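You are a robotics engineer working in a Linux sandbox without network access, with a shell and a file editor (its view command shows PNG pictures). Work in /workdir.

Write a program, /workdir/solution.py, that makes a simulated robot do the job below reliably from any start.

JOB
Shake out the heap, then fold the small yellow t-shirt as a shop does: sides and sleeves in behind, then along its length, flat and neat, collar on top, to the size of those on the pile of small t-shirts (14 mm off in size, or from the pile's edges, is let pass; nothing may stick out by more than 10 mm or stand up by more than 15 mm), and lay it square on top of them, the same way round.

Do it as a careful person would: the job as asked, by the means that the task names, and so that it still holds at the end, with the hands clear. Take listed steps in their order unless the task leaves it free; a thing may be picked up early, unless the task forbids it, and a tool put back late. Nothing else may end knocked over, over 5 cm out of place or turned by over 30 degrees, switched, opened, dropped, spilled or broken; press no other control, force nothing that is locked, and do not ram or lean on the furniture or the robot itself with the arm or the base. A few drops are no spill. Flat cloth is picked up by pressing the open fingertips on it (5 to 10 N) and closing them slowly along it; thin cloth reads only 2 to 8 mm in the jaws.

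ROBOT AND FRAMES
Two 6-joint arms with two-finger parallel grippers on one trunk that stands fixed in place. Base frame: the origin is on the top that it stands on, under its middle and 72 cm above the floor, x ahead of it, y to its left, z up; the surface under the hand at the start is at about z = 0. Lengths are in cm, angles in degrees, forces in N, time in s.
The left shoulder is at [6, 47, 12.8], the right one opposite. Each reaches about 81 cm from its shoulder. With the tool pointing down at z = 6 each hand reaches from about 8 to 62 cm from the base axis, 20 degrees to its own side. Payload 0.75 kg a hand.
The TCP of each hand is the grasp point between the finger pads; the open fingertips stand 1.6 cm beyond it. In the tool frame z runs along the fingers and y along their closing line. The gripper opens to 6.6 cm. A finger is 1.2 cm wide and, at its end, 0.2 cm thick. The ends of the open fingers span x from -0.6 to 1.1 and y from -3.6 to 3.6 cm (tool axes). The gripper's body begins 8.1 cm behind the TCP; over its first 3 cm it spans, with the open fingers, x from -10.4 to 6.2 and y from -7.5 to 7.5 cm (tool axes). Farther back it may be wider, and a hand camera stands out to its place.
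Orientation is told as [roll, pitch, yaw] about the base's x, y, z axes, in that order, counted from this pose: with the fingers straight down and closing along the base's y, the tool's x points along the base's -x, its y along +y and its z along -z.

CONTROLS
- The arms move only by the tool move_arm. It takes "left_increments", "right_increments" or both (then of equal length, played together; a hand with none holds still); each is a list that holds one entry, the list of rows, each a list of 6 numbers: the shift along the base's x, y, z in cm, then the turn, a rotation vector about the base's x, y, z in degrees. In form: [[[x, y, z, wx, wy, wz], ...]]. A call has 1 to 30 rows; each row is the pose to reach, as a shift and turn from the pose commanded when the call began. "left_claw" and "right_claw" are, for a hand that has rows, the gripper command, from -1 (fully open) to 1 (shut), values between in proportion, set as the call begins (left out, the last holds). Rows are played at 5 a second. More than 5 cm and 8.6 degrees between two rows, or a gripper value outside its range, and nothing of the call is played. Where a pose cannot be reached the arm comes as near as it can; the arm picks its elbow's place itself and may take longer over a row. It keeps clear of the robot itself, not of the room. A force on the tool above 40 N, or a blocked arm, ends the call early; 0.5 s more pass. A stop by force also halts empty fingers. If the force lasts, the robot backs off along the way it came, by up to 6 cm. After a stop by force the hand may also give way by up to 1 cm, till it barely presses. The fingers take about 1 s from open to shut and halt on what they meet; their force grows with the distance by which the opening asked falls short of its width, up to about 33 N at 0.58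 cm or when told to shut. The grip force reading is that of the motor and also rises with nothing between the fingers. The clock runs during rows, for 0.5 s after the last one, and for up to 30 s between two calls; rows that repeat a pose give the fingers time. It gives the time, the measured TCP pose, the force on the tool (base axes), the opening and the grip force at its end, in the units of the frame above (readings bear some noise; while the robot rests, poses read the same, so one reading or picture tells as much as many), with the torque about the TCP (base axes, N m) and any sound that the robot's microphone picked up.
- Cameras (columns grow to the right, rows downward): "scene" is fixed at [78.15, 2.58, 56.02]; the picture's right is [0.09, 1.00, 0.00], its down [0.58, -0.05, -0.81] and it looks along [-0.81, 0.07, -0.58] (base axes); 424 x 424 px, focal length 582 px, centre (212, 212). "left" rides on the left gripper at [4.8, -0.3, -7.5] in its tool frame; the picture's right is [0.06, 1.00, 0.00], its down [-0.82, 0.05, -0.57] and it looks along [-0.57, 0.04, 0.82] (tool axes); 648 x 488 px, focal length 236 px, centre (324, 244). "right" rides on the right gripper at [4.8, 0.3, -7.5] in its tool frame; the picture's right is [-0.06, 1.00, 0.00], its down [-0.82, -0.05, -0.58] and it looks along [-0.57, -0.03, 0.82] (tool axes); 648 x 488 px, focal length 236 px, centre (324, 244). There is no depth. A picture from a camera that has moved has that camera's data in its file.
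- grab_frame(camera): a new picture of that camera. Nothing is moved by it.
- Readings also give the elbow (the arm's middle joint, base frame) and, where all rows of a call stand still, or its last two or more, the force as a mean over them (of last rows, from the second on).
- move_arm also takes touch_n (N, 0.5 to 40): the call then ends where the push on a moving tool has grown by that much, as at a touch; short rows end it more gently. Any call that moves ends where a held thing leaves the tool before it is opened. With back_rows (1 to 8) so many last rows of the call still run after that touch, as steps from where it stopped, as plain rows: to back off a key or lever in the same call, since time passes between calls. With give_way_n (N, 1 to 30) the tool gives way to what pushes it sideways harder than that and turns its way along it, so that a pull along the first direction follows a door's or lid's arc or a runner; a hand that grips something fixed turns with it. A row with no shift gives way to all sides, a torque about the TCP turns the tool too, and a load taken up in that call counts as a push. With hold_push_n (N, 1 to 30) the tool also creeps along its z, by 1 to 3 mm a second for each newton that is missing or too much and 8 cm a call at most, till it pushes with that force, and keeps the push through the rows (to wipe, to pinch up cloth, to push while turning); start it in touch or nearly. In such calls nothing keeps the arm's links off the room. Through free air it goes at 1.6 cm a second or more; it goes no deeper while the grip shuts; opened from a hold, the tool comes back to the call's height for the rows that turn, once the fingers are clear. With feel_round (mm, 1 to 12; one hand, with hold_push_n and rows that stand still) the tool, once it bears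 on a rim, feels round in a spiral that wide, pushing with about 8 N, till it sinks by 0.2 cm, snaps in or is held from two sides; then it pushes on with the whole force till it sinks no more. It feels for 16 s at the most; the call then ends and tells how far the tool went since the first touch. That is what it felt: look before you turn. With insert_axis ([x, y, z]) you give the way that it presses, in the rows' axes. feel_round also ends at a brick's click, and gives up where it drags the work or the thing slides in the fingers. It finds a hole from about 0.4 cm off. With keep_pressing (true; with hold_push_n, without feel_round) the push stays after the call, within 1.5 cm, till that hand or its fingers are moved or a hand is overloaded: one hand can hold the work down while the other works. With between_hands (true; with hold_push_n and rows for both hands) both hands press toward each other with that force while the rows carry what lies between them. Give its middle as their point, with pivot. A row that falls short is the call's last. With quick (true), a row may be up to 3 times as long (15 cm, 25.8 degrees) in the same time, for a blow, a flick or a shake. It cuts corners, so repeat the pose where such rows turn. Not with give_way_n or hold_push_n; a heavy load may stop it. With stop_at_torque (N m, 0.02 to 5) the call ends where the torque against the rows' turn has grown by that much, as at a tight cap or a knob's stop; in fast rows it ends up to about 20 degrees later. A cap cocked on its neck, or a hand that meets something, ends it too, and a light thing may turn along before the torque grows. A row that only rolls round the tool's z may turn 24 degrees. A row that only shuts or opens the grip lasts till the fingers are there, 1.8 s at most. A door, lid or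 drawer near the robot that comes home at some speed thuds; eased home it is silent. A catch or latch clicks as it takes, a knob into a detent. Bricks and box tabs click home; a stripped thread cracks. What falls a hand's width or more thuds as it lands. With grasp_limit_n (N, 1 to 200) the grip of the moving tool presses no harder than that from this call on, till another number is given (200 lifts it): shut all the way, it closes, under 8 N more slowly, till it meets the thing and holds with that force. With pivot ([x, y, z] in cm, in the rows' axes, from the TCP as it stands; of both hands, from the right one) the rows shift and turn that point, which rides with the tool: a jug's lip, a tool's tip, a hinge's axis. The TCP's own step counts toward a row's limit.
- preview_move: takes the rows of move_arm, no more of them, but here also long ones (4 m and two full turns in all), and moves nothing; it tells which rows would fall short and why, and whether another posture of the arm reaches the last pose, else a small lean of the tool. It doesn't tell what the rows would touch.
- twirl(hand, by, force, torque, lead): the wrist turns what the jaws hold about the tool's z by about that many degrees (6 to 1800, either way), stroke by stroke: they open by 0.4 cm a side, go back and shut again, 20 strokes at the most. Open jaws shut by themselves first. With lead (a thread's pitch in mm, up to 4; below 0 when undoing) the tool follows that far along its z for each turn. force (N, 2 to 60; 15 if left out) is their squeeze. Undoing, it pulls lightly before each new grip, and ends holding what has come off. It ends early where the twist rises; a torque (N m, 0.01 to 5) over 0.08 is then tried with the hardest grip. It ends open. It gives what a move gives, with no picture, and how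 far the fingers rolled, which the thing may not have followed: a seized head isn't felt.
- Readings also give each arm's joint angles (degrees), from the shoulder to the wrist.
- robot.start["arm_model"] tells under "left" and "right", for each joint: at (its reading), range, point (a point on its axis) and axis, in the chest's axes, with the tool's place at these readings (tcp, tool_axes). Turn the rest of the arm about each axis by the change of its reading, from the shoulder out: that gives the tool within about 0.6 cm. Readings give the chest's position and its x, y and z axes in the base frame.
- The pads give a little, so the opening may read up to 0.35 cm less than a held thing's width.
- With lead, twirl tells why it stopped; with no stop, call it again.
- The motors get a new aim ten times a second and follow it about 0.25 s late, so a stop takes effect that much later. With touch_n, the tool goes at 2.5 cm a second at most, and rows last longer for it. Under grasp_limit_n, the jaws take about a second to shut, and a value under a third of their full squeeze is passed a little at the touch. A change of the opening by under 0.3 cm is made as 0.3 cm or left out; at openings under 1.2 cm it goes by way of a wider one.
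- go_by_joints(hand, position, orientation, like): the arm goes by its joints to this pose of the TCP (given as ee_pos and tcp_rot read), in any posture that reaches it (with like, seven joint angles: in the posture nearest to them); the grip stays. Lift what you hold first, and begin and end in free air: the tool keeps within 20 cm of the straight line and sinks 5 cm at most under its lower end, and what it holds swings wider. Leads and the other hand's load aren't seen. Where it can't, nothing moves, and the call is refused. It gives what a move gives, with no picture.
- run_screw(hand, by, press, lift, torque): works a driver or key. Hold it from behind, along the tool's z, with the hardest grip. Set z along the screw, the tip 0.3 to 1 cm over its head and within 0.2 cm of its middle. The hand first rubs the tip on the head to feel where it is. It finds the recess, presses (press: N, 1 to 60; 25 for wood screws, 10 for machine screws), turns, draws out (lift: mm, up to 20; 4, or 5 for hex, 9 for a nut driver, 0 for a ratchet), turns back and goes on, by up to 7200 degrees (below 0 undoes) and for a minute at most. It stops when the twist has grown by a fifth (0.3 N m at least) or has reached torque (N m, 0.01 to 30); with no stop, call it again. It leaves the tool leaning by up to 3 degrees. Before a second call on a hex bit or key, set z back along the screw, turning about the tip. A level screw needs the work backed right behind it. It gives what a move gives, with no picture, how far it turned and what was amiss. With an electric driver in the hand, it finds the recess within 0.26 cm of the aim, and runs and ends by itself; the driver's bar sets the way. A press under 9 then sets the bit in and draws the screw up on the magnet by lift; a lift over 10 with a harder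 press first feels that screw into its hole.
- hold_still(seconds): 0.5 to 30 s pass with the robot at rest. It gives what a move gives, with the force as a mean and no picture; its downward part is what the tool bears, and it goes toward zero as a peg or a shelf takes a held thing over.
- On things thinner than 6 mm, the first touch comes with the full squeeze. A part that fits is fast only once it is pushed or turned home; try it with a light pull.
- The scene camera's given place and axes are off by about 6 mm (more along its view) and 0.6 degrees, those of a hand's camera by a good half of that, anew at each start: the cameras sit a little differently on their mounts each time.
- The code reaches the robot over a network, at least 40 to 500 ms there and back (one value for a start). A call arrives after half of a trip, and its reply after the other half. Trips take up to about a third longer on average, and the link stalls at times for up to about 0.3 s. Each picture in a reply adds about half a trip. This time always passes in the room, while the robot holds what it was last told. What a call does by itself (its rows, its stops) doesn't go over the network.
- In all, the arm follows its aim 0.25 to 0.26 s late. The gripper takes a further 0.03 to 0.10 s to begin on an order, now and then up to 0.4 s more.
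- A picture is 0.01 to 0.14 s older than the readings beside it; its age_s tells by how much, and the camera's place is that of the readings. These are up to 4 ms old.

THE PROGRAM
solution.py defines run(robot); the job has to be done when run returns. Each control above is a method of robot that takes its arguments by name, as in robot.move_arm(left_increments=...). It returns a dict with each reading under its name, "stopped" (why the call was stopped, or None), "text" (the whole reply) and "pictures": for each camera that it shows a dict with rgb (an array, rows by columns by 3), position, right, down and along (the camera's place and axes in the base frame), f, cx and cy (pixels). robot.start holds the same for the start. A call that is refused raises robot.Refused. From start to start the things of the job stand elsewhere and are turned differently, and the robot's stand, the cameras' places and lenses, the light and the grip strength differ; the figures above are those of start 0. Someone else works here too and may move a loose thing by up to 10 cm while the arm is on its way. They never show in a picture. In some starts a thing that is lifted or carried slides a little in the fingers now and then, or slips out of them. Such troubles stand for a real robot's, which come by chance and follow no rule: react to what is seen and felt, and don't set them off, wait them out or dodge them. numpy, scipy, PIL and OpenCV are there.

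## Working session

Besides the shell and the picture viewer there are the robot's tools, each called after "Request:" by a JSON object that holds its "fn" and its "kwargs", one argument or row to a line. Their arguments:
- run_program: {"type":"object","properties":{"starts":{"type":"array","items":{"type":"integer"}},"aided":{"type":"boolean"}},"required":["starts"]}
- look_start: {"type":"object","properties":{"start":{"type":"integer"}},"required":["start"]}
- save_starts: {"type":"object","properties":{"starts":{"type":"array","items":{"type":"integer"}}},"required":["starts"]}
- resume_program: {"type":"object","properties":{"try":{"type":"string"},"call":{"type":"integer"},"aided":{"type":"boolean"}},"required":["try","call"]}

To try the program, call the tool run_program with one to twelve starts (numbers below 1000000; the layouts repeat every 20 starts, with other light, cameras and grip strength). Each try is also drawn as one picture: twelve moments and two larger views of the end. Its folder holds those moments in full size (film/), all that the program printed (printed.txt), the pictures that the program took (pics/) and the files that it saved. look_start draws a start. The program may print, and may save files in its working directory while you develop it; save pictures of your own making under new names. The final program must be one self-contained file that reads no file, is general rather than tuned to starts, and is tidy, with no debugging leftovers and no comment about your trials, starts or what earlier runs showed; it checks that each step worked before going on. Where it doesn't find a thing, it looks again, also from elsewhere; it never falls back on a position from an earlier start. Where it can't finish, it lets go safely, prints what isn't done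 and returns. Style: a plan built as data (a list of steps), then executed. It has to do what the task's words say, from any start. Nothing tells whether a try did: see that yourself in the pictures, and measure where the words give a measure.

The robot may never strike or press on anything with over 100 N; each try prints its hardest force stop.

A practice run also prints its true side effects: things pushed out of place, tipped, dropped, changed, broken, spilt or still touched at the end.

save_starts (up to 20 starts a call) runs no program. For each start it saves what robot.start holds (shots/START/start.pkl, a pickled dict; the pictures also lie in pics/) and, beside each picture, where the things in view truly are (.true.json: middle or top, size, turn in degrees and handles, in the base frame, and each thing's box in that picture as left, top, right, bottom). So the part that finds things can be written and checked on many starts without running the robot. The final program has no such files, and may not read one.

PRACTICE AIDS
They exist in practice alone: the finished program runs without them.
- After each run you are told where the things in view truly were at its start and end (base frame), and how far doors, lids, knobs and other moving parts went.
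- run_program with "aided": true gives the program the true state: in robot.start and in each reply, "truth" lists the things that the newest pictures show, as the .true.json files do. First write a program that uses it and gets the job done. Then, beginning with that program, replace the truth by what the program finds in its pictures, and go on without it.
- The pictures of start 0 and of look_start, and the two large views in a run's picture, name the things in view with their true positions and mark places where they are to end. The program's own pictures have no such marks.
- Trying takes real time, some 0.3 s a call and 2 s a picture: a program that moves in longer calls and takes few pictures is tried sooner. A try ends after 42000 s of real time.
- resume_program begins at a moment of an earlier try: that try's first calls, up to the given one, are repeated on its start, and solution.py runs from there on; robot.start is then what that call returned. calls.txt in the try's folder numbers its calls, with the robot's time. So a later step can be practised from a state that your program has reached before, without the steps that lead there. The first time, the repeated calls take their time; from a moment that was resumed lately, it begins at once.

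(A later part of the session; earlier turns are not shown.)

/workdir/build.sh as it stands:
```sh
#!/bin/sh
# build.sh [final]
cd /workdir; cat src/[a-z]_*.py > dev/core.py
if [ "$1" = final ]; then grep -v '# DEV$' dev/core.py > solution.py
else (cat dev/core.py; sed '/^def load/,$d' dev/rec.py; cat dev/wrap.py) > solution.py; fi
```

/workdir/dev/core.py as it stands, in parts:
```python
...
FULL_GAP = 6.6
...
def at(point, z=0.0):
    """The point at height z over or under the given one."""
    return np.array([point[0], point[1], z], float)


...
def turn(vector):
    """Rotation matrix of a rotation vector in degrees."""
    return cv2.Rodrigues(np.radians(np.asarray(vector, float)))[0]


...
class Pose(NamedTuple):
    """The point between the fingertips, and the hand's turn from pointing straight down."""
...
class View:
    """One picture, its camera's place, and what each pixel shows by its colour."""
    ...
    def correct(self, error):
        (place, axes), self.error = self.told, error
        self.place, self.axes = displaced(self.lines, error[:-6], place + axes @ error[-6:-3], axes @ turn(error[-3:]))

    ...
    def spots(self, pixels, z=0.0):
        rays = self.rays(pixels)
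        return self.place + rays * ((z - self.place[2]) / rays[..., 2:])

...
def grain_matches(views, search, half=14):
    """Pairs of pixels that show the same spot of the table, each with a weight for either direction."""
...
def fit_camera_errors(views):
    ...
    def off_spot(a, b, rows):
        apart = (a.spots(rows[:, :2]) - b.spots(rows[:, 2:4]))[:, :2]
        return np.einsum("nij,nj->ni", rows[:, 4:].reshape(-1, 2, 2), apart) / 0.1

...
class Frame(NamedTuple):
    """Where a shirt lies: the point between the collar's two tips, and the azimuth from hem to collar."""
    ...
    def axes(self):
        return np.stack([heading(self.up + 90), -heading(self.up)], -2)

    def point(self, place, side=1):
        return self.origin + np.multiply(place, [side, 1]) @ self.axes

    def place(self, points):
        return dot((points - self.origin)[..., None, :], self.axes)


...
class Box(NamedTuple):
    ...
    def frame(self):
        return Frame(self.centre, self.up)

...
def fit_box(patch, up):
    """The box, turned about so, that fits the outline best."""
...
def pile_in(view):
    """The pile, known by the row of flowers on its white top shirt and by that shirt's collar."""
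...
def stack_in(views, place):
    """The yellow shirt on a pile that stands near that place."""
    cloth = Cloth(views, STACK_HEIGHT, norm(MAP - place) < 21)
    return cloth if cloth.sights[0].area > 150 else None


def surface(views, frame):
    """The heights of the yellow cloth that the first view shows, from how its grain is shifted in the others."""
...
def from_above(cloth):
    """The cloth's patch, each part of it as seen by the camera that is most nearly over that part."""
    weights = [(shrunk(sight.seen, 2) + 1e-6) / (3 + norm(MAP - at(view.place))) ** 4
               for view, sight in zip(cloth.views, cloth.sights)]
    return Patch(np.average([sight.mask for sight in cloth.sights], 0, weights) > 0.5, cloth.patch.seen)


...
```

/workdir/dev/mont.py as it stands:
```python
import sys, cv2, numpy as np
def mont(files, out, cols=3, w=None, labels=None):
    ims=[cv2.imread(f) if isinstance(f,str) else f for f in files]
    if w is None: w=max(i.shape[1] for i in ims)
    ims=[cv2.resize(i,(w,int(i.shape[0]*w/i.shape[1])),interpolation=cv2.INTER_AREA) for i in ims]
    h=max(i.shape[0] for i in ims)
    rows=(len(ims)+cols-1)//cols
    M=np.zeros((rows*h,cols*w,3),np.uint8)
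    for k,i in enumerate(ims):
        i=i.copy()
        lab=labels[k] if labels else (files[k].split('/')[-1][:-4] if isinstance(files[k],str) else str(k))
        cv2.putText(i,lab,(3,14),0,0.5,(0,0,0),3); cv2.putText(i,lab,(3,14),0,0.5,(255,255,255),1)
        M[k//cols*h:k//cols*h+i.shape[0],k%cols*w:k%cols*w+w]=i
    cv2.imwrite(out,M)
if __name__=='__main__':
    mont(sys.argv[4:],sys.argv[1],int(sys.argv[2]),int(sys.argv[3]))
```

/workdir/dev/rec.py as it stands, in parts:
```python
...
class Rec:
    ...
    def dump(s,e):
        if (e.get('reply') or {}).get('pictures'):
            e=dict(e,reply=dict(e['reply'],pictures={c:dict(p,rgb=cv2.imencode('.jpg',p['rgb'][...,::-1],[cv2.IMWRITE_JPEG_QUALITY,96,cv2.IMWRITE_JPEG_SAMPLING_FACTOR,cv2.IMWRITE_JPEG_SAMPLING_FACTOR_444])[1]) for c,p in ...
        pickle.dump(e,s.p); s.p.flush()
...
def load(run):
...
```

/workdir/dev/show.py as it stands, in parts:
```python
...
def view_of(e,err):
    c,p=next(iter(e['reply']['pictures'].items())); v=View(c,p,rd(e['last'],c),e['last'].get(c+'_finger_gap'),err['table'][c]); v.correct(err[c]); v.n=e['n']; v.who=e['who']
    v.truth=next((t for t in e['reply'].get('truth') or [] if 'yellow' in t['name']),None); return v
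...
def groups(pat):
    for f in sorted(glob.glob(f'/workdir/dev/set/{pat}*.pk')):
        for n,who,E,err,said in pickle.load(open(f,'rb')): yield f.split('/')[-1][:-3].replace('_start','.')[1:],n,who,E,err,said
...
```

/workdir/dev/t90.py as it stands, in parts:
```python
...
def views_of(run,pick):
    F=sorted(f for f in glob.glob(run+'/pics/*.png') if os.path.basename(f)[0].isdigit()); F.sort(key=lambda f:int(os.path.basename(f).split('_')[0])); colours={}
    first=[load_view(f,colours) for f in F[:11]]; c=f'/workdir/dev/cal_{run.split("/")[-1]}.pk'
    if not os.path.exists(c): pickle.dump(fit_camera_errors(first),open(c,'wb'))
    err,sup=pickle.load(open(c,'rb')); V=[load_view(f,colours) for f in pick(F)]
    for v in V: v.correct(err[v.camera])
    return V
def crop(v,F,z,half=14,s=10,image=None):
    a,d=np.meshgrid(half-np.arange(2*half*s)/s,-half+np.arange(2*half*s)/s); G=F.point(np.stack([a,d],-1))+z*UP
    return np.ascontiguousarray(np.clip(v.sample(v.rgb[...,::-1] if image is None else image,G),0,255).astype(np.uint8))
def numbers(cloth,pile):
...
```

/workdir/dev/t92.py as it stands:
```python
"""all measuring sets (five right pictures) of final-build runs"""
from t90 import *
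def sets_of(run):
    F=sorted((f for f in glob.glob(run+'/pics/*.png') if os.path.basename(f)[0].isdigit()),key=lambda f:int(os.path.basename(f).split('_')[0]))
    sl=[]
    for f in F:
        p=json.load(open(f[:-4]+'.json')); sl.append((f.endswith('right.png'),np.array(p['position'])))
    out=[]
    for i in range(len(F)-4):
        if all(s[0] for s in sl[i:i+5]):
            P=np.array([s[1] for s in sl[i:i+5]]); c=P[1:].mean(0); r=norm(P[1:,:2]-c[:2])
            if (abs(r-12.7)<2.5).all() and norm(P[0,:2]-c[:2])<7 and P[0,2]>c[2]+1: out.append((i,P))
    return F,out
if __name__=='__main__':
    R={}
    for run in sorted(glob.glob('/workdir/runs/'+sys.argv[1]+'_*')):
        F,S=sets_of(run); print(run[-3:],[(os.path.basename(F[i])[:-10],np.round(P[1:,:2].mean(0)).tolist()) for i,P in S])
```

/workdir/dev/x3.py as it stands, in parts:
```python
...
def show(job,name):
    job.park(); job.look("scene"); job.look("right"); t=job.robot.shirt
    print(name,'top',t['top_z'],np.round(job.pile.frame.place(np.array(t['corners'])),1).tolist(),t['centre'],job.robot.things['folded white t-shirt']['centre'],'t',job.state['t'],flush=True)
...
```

View /workdir/view/a.jpg

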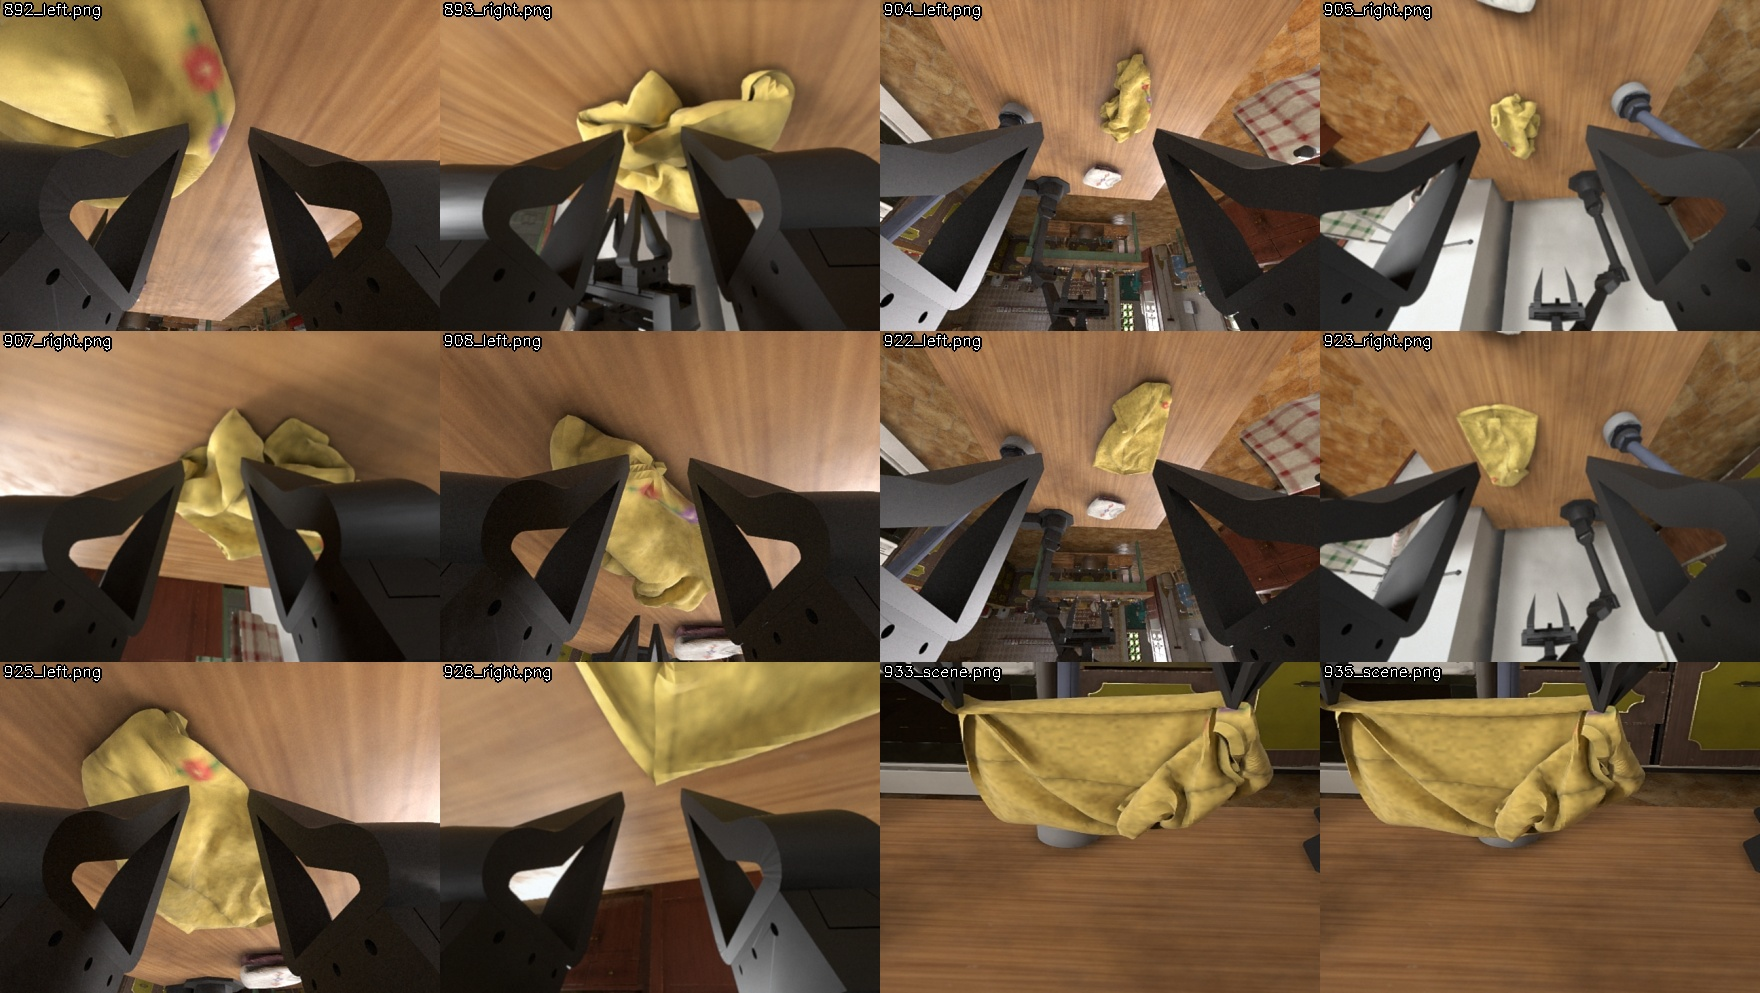

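```bash
cd /workdir && cat > dev/t99.py <<'EOF'
"""collect pairs of measuring sets (before and after the slide back)"""
from t92 import *
import show
out=[]
def pack(v): return dict(camera=v.camera,picture=dict(rgb=cv2.imencode('.png',v.rgb)[1],f=v.focal,cx=v.centre[0]+.5,cy=v.centre[1]+.5,position=v.told[0],right=v.told[1][:,0],down=v.told[1][:,1],along=v.told[1][:,2]),reading=tuple(v.reading),error=v.error,colour=v.table_colour)
for pat in ('025','027'):
  for run,n,who,E,err,said in show.groups(pat):
    if 'find_pile' in who and 'fetch' in who: bare=show.view_of(E[-1],err)
    if 'neaten' in who: A=[show.view_of(x,err) for x in E[-5:]]; ta=E[-1]['things']
    if 'report' in who:
        B=[show.view_of(x,err) for x in E[-5:]]; out.append(dict(name=run,bare=pack(bare),A=[pack(v) for v in A],B=[pack(v) for v in B],ta=ta,tb=E[-1]['things']))
for run in sorted(glob.glob('/workdir/runs/028_*')):
    F,S=sets_of(run)
    if len(S)<2: continue
    i=S[-2][0]; W=views_of(run,lambda F:F[i-20:i+5])
    bare=[v for v in W[:-5] if v.camera=='right' and v.place[2]>30 and v.axes[2,2]<-0.95 and pile_in(v)][-1]
    out.append(dict(name='28.'+run[-3:],bare=pack(bare),A=[pack(v) for v in W[-5:]],B=[pack(v) for v in views_of(run,lambda F:F[-5:])]))
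pickle.dump(out,open('/workdir/dev/pairs.pk','wb')); print(len(out))
EOF
cd dev && OMP_NUM_THREADS=1 python3 t99.py
cat > u0.py <<'EOF'
from t90 import *
def unpack(d):
    p=dict(d['picture'],rgb=cv2.imdecode(d['picture']['rgb'],1)); v=View(d['camera'],p,Pose(*d['reading']),FULL_GAP,d['colour']); v.correct(d['error']); return v
def pairs():
    for d in pickle.load(open('/workdir/dev/pairs.pk','rb')): yield d,unpack(d['bare']),[unpack(v) for v in d['A']],[unpack(v) for v in d['B']]
def piles(bare,A,B):
    P=pile_in(bare); was=fit_box(stack_in(A,P.centre).sights[0],P.up)
    c=np.mean([v.place for v in B[1:]],0); u=np.degrees(np.angle(sum((v.place[0]-c[0]+1j*(v.place[1]-c[1]))*np.exp(-1j*np.radians(b)) for v,b in zip(B[1:],(45,135,225,315)))))
    s=fit_box(stack_in(B,at(c)).sights[0],u)
    return P,P._replace(centre=s.frame.point(was.frame.place(P.centre)),up=P.up+s.up-was.up)
def register(V,mode):
    """per-view shift (and turn) so that the table's grain agrees"""
    for search in (8,4):
        M=grain_matches(V,search); base=[(v.place.copy(),v.axes.copy()) for v in V]
        S=np.array({'shift':[.3,.3,0,0,0,0],'full':[.2,.2,.15,.5,.5,.5]}[mode])
        def f(x):
            for v,(p,a),e in zip(V,base,x.reshape(-1,6)*S): v.place,v.axes=p+e[:3],turn(e[3:])@a
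            off=np.concatenate([np.einsum('nij,nj->ni',r[:,4:].reshape(-1,2,2),(a.spots(r[:,:2])-b.spots(r[:,2:4]))[:,:2]).ravel()/.1 for a,b,r in M])
            return np.r_[off/(1+off**2)**.4,x]
        r=least_squares(f,np.zeros(6*len(V)),max_nfev=20); f(r.x)
    return sum(len(m[2]) for m in M)
if __name__=='__main__':
    mode=sys.argv[1]; R=[]
    for d,bare,A,B in pairs():
        k=[register(V,mode) for V in (A,B)] if mode!='none' else ''
        P,Q=piles(bare,A,B); a,b=numbers(stack_in(A,P.centre),P),numbers(stack_in(B,Q.centre),Q)
        row=[a['size']+[a['out'],a['up']],b['size']+[b['out'],b['up']]]; R.append(row); print(d['name'],np.array(row[0]),np.round(np.subtract(row[1],row[0]),1),k,flush=True)
    D=np.diff(R,axis=1)[:,0]; print('mean',np.mean(R,0).round(2),'diff mean',D.mean(0).round(2),'sd',D.std(0).round(2))
EOF
(OMP_NUM_THREADS=1 timeout 500 python3 u0.py none > /tmp/none.txt &  OMP_NUM_THREADS=1 timeout 500 python3 u0.py full > /tmp/full.txt; wait); paste /tmp/none.txt /tmp/full.txt
```

```text
34
25.220 [-0.1  1.  -1.2  0.6  0.7  0.9] [-0.2  0.2 -0.1  0.2  0.   0. ] 	25.220 [-0.1  1.  -1.3  0.5  0.8  1. ] [-0.2  0.3 -0.1  0.2 -0.2  0. ] [255, 179]
25.221 [1.4 0.7 0.5 0.5 0.5 1.1] [ 0.2  0.1 -0.3 -0.1  0.4  0. ] 	25.221 [1.6 0.8 0.7 0.6 0.4 0.9] [ 0.   0.  -0.4 -0.1  0.6  0. ] [236, 157]
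25.223 [1.4 0.5 0.3 0.2 0.6 0.9] [-0.1  0.   0.   0.   0.   0.1] 	25.223 [1.4 0.5 0.4 0.1 0.6 1. ] [-0.1  0.1 -0.2  0.1  0.   0.1] [199, 157]
25.224 [ 0.4  0.4 -0.2 -0.5  0.4  1.2] [-0.2  0.1 -0.5  0.6  0.   0.2] 	25.224 [ 0.4  0.3 -0.2 -0.5  0.3  1.2] [-0.2  0.1 -0.4  0.5  0.1  0.3] [283, 121]
25.225 [ 1.3  0.6 -0.5  0.2  0.9  1.2] [ 0.   0.   0.1  0.1 -0.1  0. ] 	25.225 [ 1.2  0.6 -0.5  0.2  1.   1.2] [ 0.1 -0.1  0.1  0.  -0.1  0. ] [240, 196]
25.228 [ 0.9  0.6 -0.9 -0.2  0.6  1. ] [-0.4 -0.2  0.   0.1 -0.1  0.3] 	25.228 [ 1.   0.6 -0.8 -0.3  0.6  1. ] [-0.3 -0.1  0.   0.3  0.   0. ] [255, 219]
25.229 [ 0.4  0.9 -0.8  0.4  0.5  1. ] [-0.3  0.4 -0.1  0.3  0.   0.1] 	25.229 [ 0.3  0.8 -0.9  0.3  0.5  1.1] [-0.4  0.6 -0.1  0.4  0.   0.1] [278, 197]
25.230 [ 0.3  0.8 -0.8 -0.1  0.3  1.4] [-0.1 -0.1  0.1  0.   0.   0. ] 	25.230 [ 0.4  0.8 -0.7  0.   0.3  1.2] [-0.2  0.   0.  -0.1  0.   0. ] [214, 209]
25.232 [ 0.4  0.4 -1.   0.2  0.9  1.1] [0.1 0.2 0.  0.1 0.  0. ] 	25.232 [ 0.5  0.5 -0.9  0.3  0.9  0.8] [0.2 0.3 0.  0.1 0.1 0. ] [270, 218]
25.234 [ 0.   0.4 -0.8  0.1  0.4  1.4] [-0.2  0.2 -0.3  0.1  0.2  0. ] 	25.234 [-0.   0.4 -0.9  0.   0.4  1.4] [-0.3  0.3 -0.2  0.3  0.2 -0.1] [249, 195]
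25.235 [ 0.7  0.9 -0.6  0.6  0.8  1.1] [-0.1  0.3 -0.2  0.2  0.  -0.1] 	25.235 [ 0.7  0.7 -0.6  0.6  0.8  1.1] [-0.1  0.4 -0.2  0.1  0.   0. ] [238, 204]
25.237 [ 0.1  0.2 -0.4  0.1  0.3  0.9] [-0.2  0.9 -0.2  0.3  0.1  0.2] 	25.237 [-0.1  0.2 -0.6  0.1  0.3  1.2] [ 0.1  0.9 -0.1  0.3  0.1  0.1] [343, 209]
27.260 [ 0.3  0.5 -0.8 -0.3  0.6  1.2] [-0.2  0.  -0.2  0.1  0.   0. ] 	27.260 [ 0.2  0.3 -0.9 -0.3  0.6  1.3] [-0.2  0.1 -0.1  0.1  0.   0.1] [231, 169]
27.261 [-0.2  0.5 -1.   0.1  0.4  1.3] [ 0.1  0.1  0.   0.1  0.  -0.1] 	27.261 [-0.1  0.5 -1.   0.1  0.4  1.2] [-0.2  0.3 -0.1  0.1  0.   0. ] [261, 205]
27.263 [ 0.7  0.5 -0.3 -0.1  0.7  1.1] [ 0.2  0.4 -0.1 -0.1 -0.1  0. ] 	27.263 [ 0.7  0.6 -0.4 -0.1  0.7  1.1] [ 0.3  0.4  0.  -0.1 -0.1  0. ] [250, 188]
27.264 [ 0.9  0.9 -0.3  0.3  0.6  1. ] [-0.1  0.7 -0.2  0.2  0.   0. ] 	27.264 [ 0.8  0.8 -0.4  0.4  0.6  1. ] [ 0.   0.5 -0.1  0.   0.   0.1] [251, 203]
27.265 [ 0.7  0.1 -0.4 -0.7  0.7  1.1] [ 0.   0.1  0.   0.1  0.  -0.1] 	27.265 [ 0.6  0.1 -0.5 -0.7  0.7  1.1] [0.2 0.1 0.1 0.1 0.1 0. ] [224, 197]
27.268 [ 0.2  0.1 -0.7 -0.2  0.6  1.2] [ 0.   0.4 -0.1  0.   0.1  0.3] 	27.268 [ 0.5  0.1 -0.6 -0.2  0.7  1.1] [ 0.1  0.7 -0.1  0.2  0.2  0. ] [273, 209]
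27.269 [ 0.2  1.  -0.5  0.6  0.3  1.2] [-0.3  0.  -0.2  0.2  0.1  0.1] 	27.269 [ 0.1  0.9 -0.5  0.5  0.3  1.3] [-0.4  0.1 -0.2  0.3  0.   0.1] [225, 252]
27.270 [ 0.9 -0.2 -0.5 -0.5  0.8  1. ] [-0.1  0.2 -0.1  0.   0.  -0.1] 	27.270 [ 1.  -0.2 -0.4 -0.5  0.8  1. ] [ 0.   0.3 -0.2 -0.1 -0.1  0. ] [186, 149]
27.272 [ 0.6  0.9 -0.7  0.2  0.5  1.3] [-0.1  0.3  0.  -0.1 -0.1  0.1] 	27.272 [ 0.6  0.6 -0.5  0.2  0.5  1. ] [0.  0.7 0.1 0.1 0.  0. ] [275, 240]
27.274 [-0.1  0.8 -0.6  0.2  0.3  1.3] [ 0.   0.2 -0.1  0.   0.1  0. ] 	27.274 [-0.1  1.  -0.7  0.2  0.3  1.3] [ 0.1  0.1  0.   0.   0.1 -0.1] [242, 200]
27.275 [ 1.   1.  -0.4 -0.   0.5  1.1] [-0.4 -0.1 -0.2 -0.1  0.1  0. ] 	27.275 [ 1.   0.8 -0.5 -0.2  0.7  1.3] [-0.6  0.  -0.3  0.1 -0.1  0. ] [265, 196]
28.280 [-0.2  0.5 -1.2 -0.2  0.6  1.3] [-0.2  0.  -0.1  0.1  0.  -0.1] 	28.280 [-0.2  0.6 -1.2 -0.1  0.6  1.2] [-0.2 -0.2 -0.1  0.  -0.1  0. ] [261, 161]
28.281 [ 0.7  0.9 -0.2  0.3  0.6  1.2] [ 0.   0.1  0.   0.1  0.  -0.1] 	28.281 [ 0.6  0.7 -0.2  0.3  0.5  1.1] [ 0.   0.3 -0.1  0.1  0.   0. ] [250, 186]
28.283 [ 0.7  0.6 -0.9 -0.2  0.8  0.9] [-0.1 -0.4 -0.1 -0.1  0.   0.1] 	28.283 [ 0.8  0.6 -0.8 -0.2  0.9  0.9] [-0.2 -0.4 -0.1 -0.1 -0.1  0. ] [250, 199]
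28.284 [ 1.2  0.6 -0.2  0.1  0.7  0.8] [-0.2  0.1 -0.2  0.3  0.   0. ] 	28.284 [ 1.1  0.6 -0.2  0.1  0.7  0.9] [-0.2  0.  -0.3  0.2  0.   0. ] [227, 198]
28.287 [1.2 0.6 0.5 0.3 0.4 0.9] [ 0.   0.3 -0.2  0.1  0.1  0. ] 	28.287 [1.  0.6 0.3 0.3 0.3 1.2] [-0.1 -0.1 -0.2 -0.1  0.1  0. ] [231, 188]
28.288 [-0.1  0.4 -1.1 -0.   0.4  0.9] [-0.1  0.  -0.1  0.   0.1  0.4] 	28.288 [-0.1  0.4 -1.1 -0.   0.4  0.9] [-0.1  0.3  0.   0.1  0.1  0.1] [211, 159]
28.289 [ 0.9  0.4 -0.6 -0.   0.8  0.8] [-0.3  1.  -0.3  0.3  0.2 -0.1] 	28.289 [ 0.7  0.4 -0.8 -0.1  0.8  0.9] [-0.2  0.9 -0.2  0.3  0.2  0. ] [159, 150]
28.290 [ 0.7  0.9 -0.   0.   0.5  0.9] [-0.1  0.  -0.1 -0.1 -0.1  0.1] 	28.290 [0.8 0.9 0.  0.1 0.5 0.7] [ 0.   0.  -0.1 -0.1 -0.1  0.1] [263, 224]
28.294 [-0.1  0.6 -1.2  0.   0.7  1.5] [ 0.  -0.2  0.1 -0.1 -0.2  0. ] 	28.294 [ 0.3  0.5 -1.   0.1  0.7  1.1] [-0.1  0.   0.1  0.1  0.   0.1] [242, 177]
28.295 [ 0.2  1.1 -0.6  0.7  0.4  1.1] [ 0.1  0.5 -0.2  0.2  0.1  0. ] 	28.295 [ 0.   1.2 -0.7  0.7  0.4  1.1] [ 0.2  0.2 -0.1  0.2  0.1  0.1] [264, 203]
28.299 [-0.6  0.3 -1.2  0.   0.3  1. ] [-0.1  0.3 -0.1  0.   0.1  0. ] 	28.299 [-0.7  0.3 -1.2 -0.   0.3  1. ] [ 0.   0.3 -0.1  0.   0.1  0. ] [273, 219]
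mean [[ 0.5   0.6  -0.57  0.08  0.56  1.1 ]	mean [[ 0.5   0.57 -0.58  0.07  0.57  1.08]
 [ 0.4   0.78 -0.69  0.17  0.59  1.14]] diff mean [-0.1   0.18 -0.12  0.09  0.03  0.04] sd [0.15 0.29 0.13 0.15 0.11 0.12]	 [ 0.41  0.79 -0.69  0.18  0.6   1.11]] diff mean [-0.09  0.22 -0.11  0.11  0.04  0.03] sd [0.19 0.3  0.13 0.16 0.14 0.07]
```

```bash
cd /workdir/dev && cat > u1.py <<'EOF'
from u0 import *
ims=[];labs=[]
for d,bare,A,B in pairs():
    if d['name'] not in sys.argv[1:]: continue
    P,Q=piles(bare,A,B)
    for V,X,l in((A,P,'before'),(B,Q,'after')):
        s=16; im=crop(V[0],X.frame,5.7,12,s); c=lambda a,d:(int((12-a)*s),int((12+d)*s)); C=stack_in(V,X.centre)
        cv2.rectangle(im,c(8.15,-8.9),c(-8.15,8.9),(255,0,0),1)
        for a,dd in X.frame.place(from_above(C).outline): cv2.circle(im,c(a,dd),1,(0,0,255),-1)
        ims.append(im); labs.append(f"{d['name']} {l} {numbers(C,X)['size']}")
mont(ims,'/workdir/view/a.jpg',4,384,labs)
EOF
OMP_NUM_THREADS=1 python3 u1.py 25.237 27.264 28.289 27.268 28.295 25.229
```

```text
(no output)
```

View /workdir/view/a.jpg

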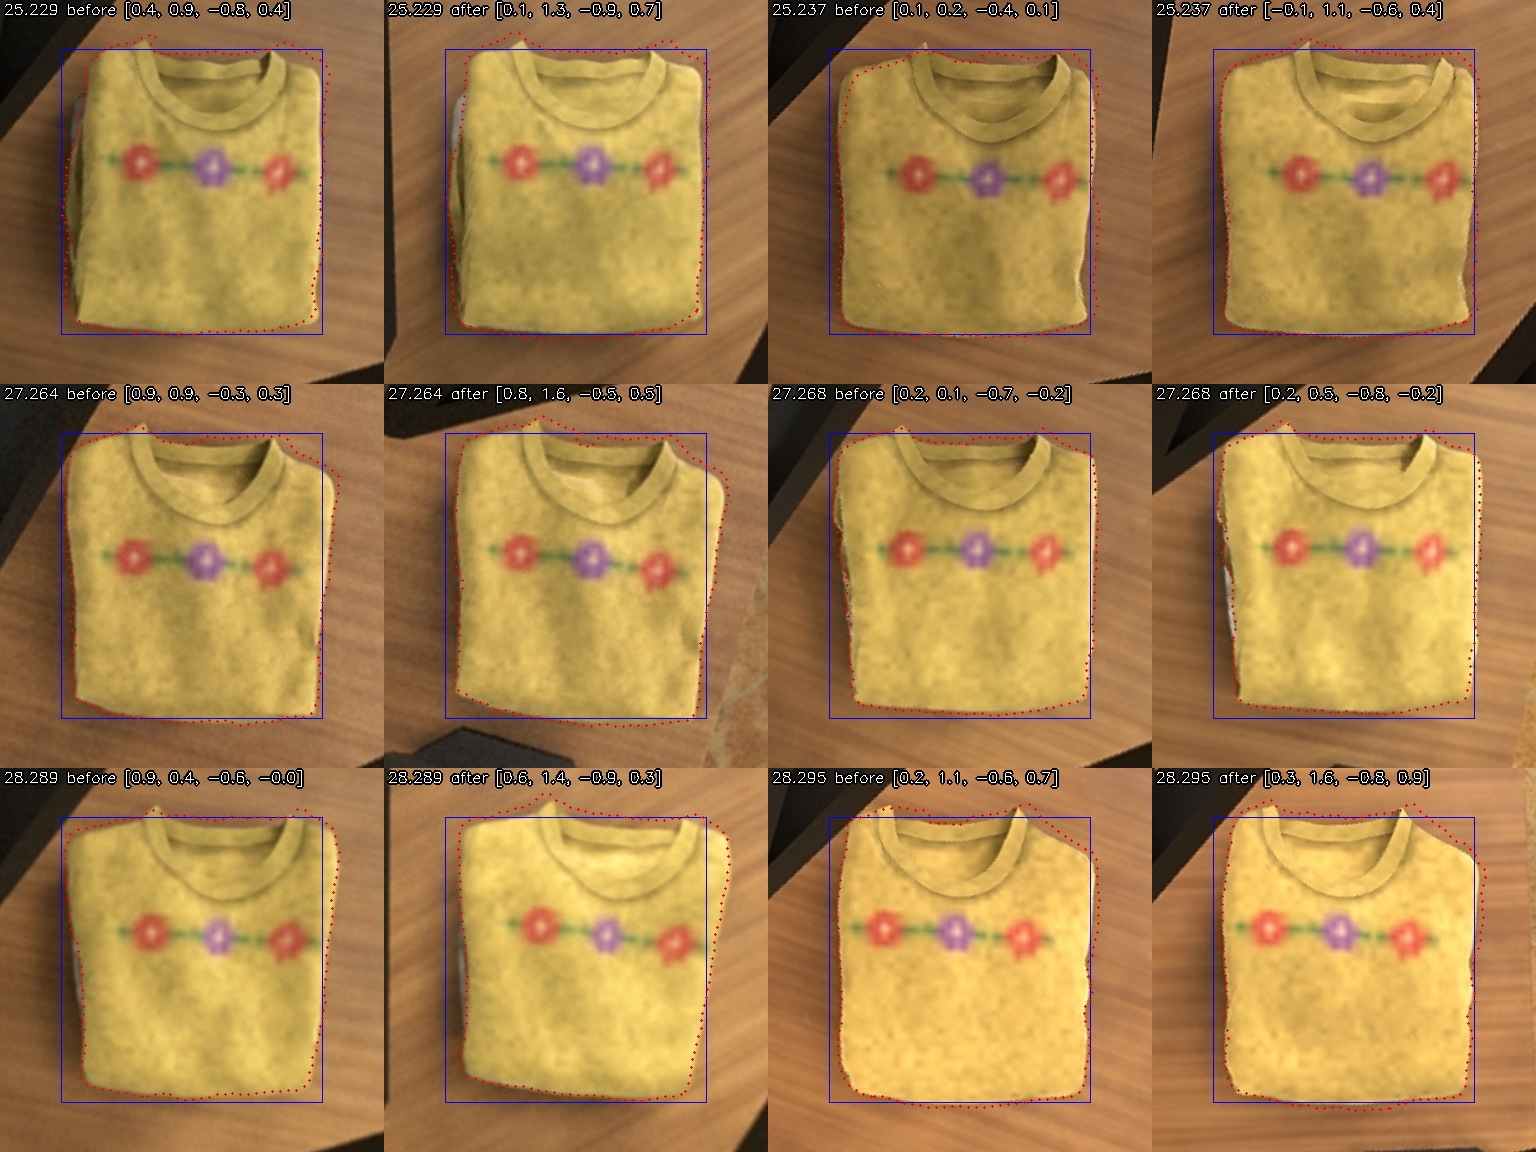

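```bash
cd /workdir/dev && cat > u2.py <<'EOF'
from u0 import *
for d,bare,A,B in pairs():
    if 'tb' not in d: continue
    y=d['tb']['small yellow t-shirt']; w=d['tb']['folded white t-shirt']; T=Frame(at(w['centre']),w['yaw']+90)
    P,Q=piles(bare,A,B); N=numbers(stack_in(B,Q.centre),Q); h=surface(B,Q.frame)
    print(d['name'],'top',d['ta']['small yellow t-shirt']['top_z'],y['top_z'],'mine',N['up'],np.round(np.percentile(h,[50,99.5]),1),'corners',np.round(T.place(np.array(y['corners'])*[1,1,0]),1).tolist(),N['size'])
EOF
OMP_NUM_THREADS=1 python3 u2.py; cd ..; grep -n "DEV" src/*.py; cat dev/dry.sh; cat dev/ed.py
```

```text
25.220 top 7.1 7.1 mine 0.9 [6.1 6.9] corners [[6.0, 8.6], [-7.7, 8.4], [-8.4, -7.3], [7.4, -7.3]] [-0.3, 1.2, -1.3, 0.8]
25.221 top 7.3 7.3 mine 1.1 [6.3 7.1] corners [[7.2, 8.7], [-8.7, 8.4], [-8.3, -6.2], [7.7, -6.9]] [1.6, 0.8, 0.2, 0.4]
25.223 top 7.1 7.1 mine 1.0 [6.4 7. ] corners [[7.7, 8.1], [-7.2, 8.0], [-8.2, -5.7], [8.0, -8.1]] [1.3, 0.5, 0.3, 0.2]
25.224 top 7.2 7.5 mine 1.4 [6.  7.4] corners [[6.8, 9.1], [-7.6, 8.7], [-7.6, -7.0], [7.4, -6.0]] [0.2, 0.5, -0.7, 0.1]
25.225 top 7.3 7.3 mine 1.2 [6.3 7.2] corners [[7.8, -6.7], [6.8, 9.0], [-7.1, 9.1], [-8.9, -5.8]] [1.3, 0.6, -0.4, 0.3]
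25.228 top 7.1 7.1 mine 1.3 [6.6 7.3] corners [[8.3, -6.8], [6.4, 8.5], [-7.8, 7.5], [-7.0, -8.1]] [0.5, 0.4, -0.9, -0.1]
25.229 top 7.3 7.3 mine 1.1 [6.2 7.1] corners [[7.2, 7.9], [-7.1, 7.8], [-7.9, -7.9], [6.3, -8.7]] [0.1, 1.3, -0.9, 0.7]
25.230 top 7.4 7.4 mine 1.4 [6.6 7.4] corners [[8.2, -6.1], [6.3, 8.4], [-7.9, 8.3], [-7.6, -7.7]] [0.2, 0.7, -0.7, -0.1]
25.232 top 7.0 7.0 mine 1.1 [6.6 7.1] corners [[7.0, -8.1], [7.4, 7.6], [-7.2, 8.8], [-8.7, -6.3]] [0.5, 0.6, -1.0, 0.3]
25.234 top 7.3 7.3 mine 1.4 [6.4 7.4] corners [[7.1, -7.7], [6.7, 7.9], [-7.0, 7.8], [-7.6, -8.1]] [-0.2, 0.6, -1.1, 0.2]
25.235 top 7.2 7.2 mine 1.0 [6.2 7. ] corners [[7.6, -7.2], [7.4, 8.1], [-7.4, 9.1], [-7.4, -7.8]] [0.6, 1.2, -0.8, 0.8]
25.237 top 7.3 7.3 mine 1.1 [6.1 7.1] corners [[7.5, 7.9], [-8.0, 7.5], [-7.8, -7.8], [7.4, -7.5]] [-0.1, 1.1, -0.6, 0.4]
27.260 top 7.4 7.5 mine 1.2 [6.3 7.2] corners [[6.9, 7.9], [-7.1, 8.1], [-7.9, -7.2], [8.0, -7.3]] [0.1, 0.5, -1.0, -0.2]
27.261 top 7.2 7.2 mine 1.2 [6.4 7.2] corners [[6.9, 8.0], [-7.4, 7.9], [-8.3, -6.9], [7.3, -7.7]] [-0.1, 0.6, -1.0, 0.2]
27.263 top 7.2 7.2 mine 1.1 [6.2 7.1] corners [[7.6, 7.3], [-7.1, 8.3], [-8.9, -6.7], [7.7, -7.9]] [0.9, 0.9, -0.4, -0.2]
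27.264 top 7.3 7.3 mine 1.0 [6.3 7. ] corners [[7.5, -8.0], [7.3, 7.4], [-7.3, 8.6], [-9.0, -6.3]] [0.8, 1.6, -0.5, 0.5]
27.265 top 7.2 7.2 mine 1.0 [6.2 7. ] corners [[8.2, -6.6], [7.5, 7.4], [-8.0, 7.7], [-7.9, -7.6]] [0.7, 0.2, -0.4, -0.6]
27.268 top 7.3 7.2 mine 1.5 [6.7 7.5] corners [[7.4, -8.5], [6.6, 7.5], [-7.5, 7.4], [-8.4, -7.9]] [0.2, 0.5, -0.8, -0.2]
27.269 top 7.6 7.6 mine 1.3 [6.3 7.3] corners [[8.4, 7.3], [-7.2, 8.5], [-6.5, -8.0], [7.9, -7.7]] [-0.1, 1.0, -0.7, 0.8]
27.270 top 7.1 7.1 mine 0.9 [6.4 6.9] corners [[7.8, -6.8], [7.7, 7.4], [-8.1, 7.9], [-9.2, -6.5]] [0.8, 0.0, -0.6, -0.5]
27.272 top 7.1 7.1 mine 1.4 [6.6 7.4] corners [[6.6, -8.5], [7.1, 7.5], [-7.8, 8.7], [-8.4, -7.7]] [0.5, 1.2, -0.7, 0.1]
27.274 top 7.3 7.3 mine 1.3 [6.3 7.3] corners [[6.6, -7.8], [7.1, 8.3], [-7.6, 8.1], [-7.4, -8.0]] [-0.1, 1.0, -0.7, 0.2]
27.275 top 7.5 7.5 mine 1.1 [6.1 7.1] corners [[8.5, -6.6], [7.0, 8.0], [-7.9, 7.3], [-6.8, -8.3]] [0.6, 0.9, -0.6, -0.1]
src/e_find.py:107:    faults.note = np.round(offs.transpose(0, 2, 1).reshape(2, 4), 1).tolist(), np.round([m[1] for m in measures], 1), np.round(np.percentile(heights, [50, 99.5]), 1), round(wrap(body.up - pile.up))  # DEV
src/f_hands.py:199:            self.robot.say("aim", hand, np.round(grip.point, 1), np.round(shift, 1), round(misfit, 2))  # DEV
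src/i_job.py:40:        self.robot.say("cal", support, {k: np.round(v, 3).tolist() for k, v in self.errors.items()})  # DEV
src/i_job.py:62:            self.robot.say("state", round(match.score, 2), round(match.filled, 2), flat, face_up, round(match.frame.up))  # DEV
src/i_job.py:112:                self.robot.say("facing", right_way, middle, line)  # DEV
src/i_job.py:118:        self.robot.say("did", "swap" if right_way is False else "hem")  # DEV
src/i_job.py:147:        self.robot.say("did (ends)", round(hang.span, 1))  # DEV
src/i_job.py:157:            self.robot.say("stretch", round(hang.span, 1), round(reached, 1))  # DEV
src/i_job.py:183:        self.robot.say("did draw")  # DEV
src/i_job.py:198:            self.robot.say("edges", np.round(self.frame.origin, 1), round(self.frame.up), round(match.filled, 2), round(match.score, 2), np.round([extent(self.cloth.patch, self.frame, 0, d, 3.5) for d in (4, 11, 17, 25, 31)], 1).T.tolist(), self.robot.shirt and self.robot.shirt["top_z"])  # DEV
src/i_job.py:217:        self.robot.say("folded", side)  # DEV
src/i_job.py:239:        self.robot.say("pinched", [self.gap(h) for h in HANDS], self.stances, round(span, 1))  # DEV
src/i_job.py:242:        self.look("scene")  # DEV
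src/i_job.py:251:            self.robot.say("laid", [(np.round(self.pose(h).tip - self.aim[h].tip, 1).tolist(), self.gap(h)) for h in HANDS])  # DEV
src/i_job.py:253:        self.robot.say("folded length", round(top, 1), round(bottom, 1), round(left - right, 1))  # DEV
src/i_job.py:306:                self.robot.say("pile", np.round(pile.centre[:2], 1), round(pile.up), [(t["centre"][:2], round(wrap(t["yaw"] + 90))) for k, t in sorted(self.robot.things.items())[::-1] if "folded" in k])  # DEV
src/i_job.py:319:            self.robot.say("push", hand, np.round(push.after().centre[:2], 1), round(push.after().up), "arc", [float(a) for a in push[1:]])  # DEV
src/i_job.py:365:        self.robot.say("box", *faults.note, "top", self.robot.shirt and self.robot.shirt["top_z"], found)  # DEV
src/i_job.py:400:            robot.say("setback", steps[0].name[:9], trouble)  # DEV
#!/bin/bash
cd /workdir && ./build.sh; cd dev; L=("$@"); h=$(( (${#L[@]}+1)/2 ))
OMP_NUM_THREADS=1 python3 fake.py ${L[@]:0:$h} > /tmp/a.txt 2>&1 &
OMP_NUM_THREADS=1 python3 fake.py ${L[@]:$h} > /tmp/b.txt 2>&1; wait
for n in $@; do echo -n "== $n "; grep '>>' /tmp/f_start$n/trace.txt | grep 'variant\|did\|setback\|folded\|push \|facing\|crash\|pinched' | cut -c6-70 | head -22 | tr '\n' ';'; echo; done; grep -hv '>>' /tmp/a.txt /tmp/b.txt | uniq | cut -c1-200; for n in $@; do grep -A30 '>> crash' /tmp/f_start$n/trace.txt | tail -7; done
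def sub(p,a,b):
    p='/workdir/'+p; s=open(p).read(); assert s.count(a)==1,(p,s.count(a),a); open(p,'w').write(s.replace(a,b))
def cut(p,a,b,new):
    p='/workdir/'+p; s=open(p).read(); i=s.index(a); j=s.index(b,i) if b else len(s); open(p,'w').write(s[:i]+new+s[j:])
```

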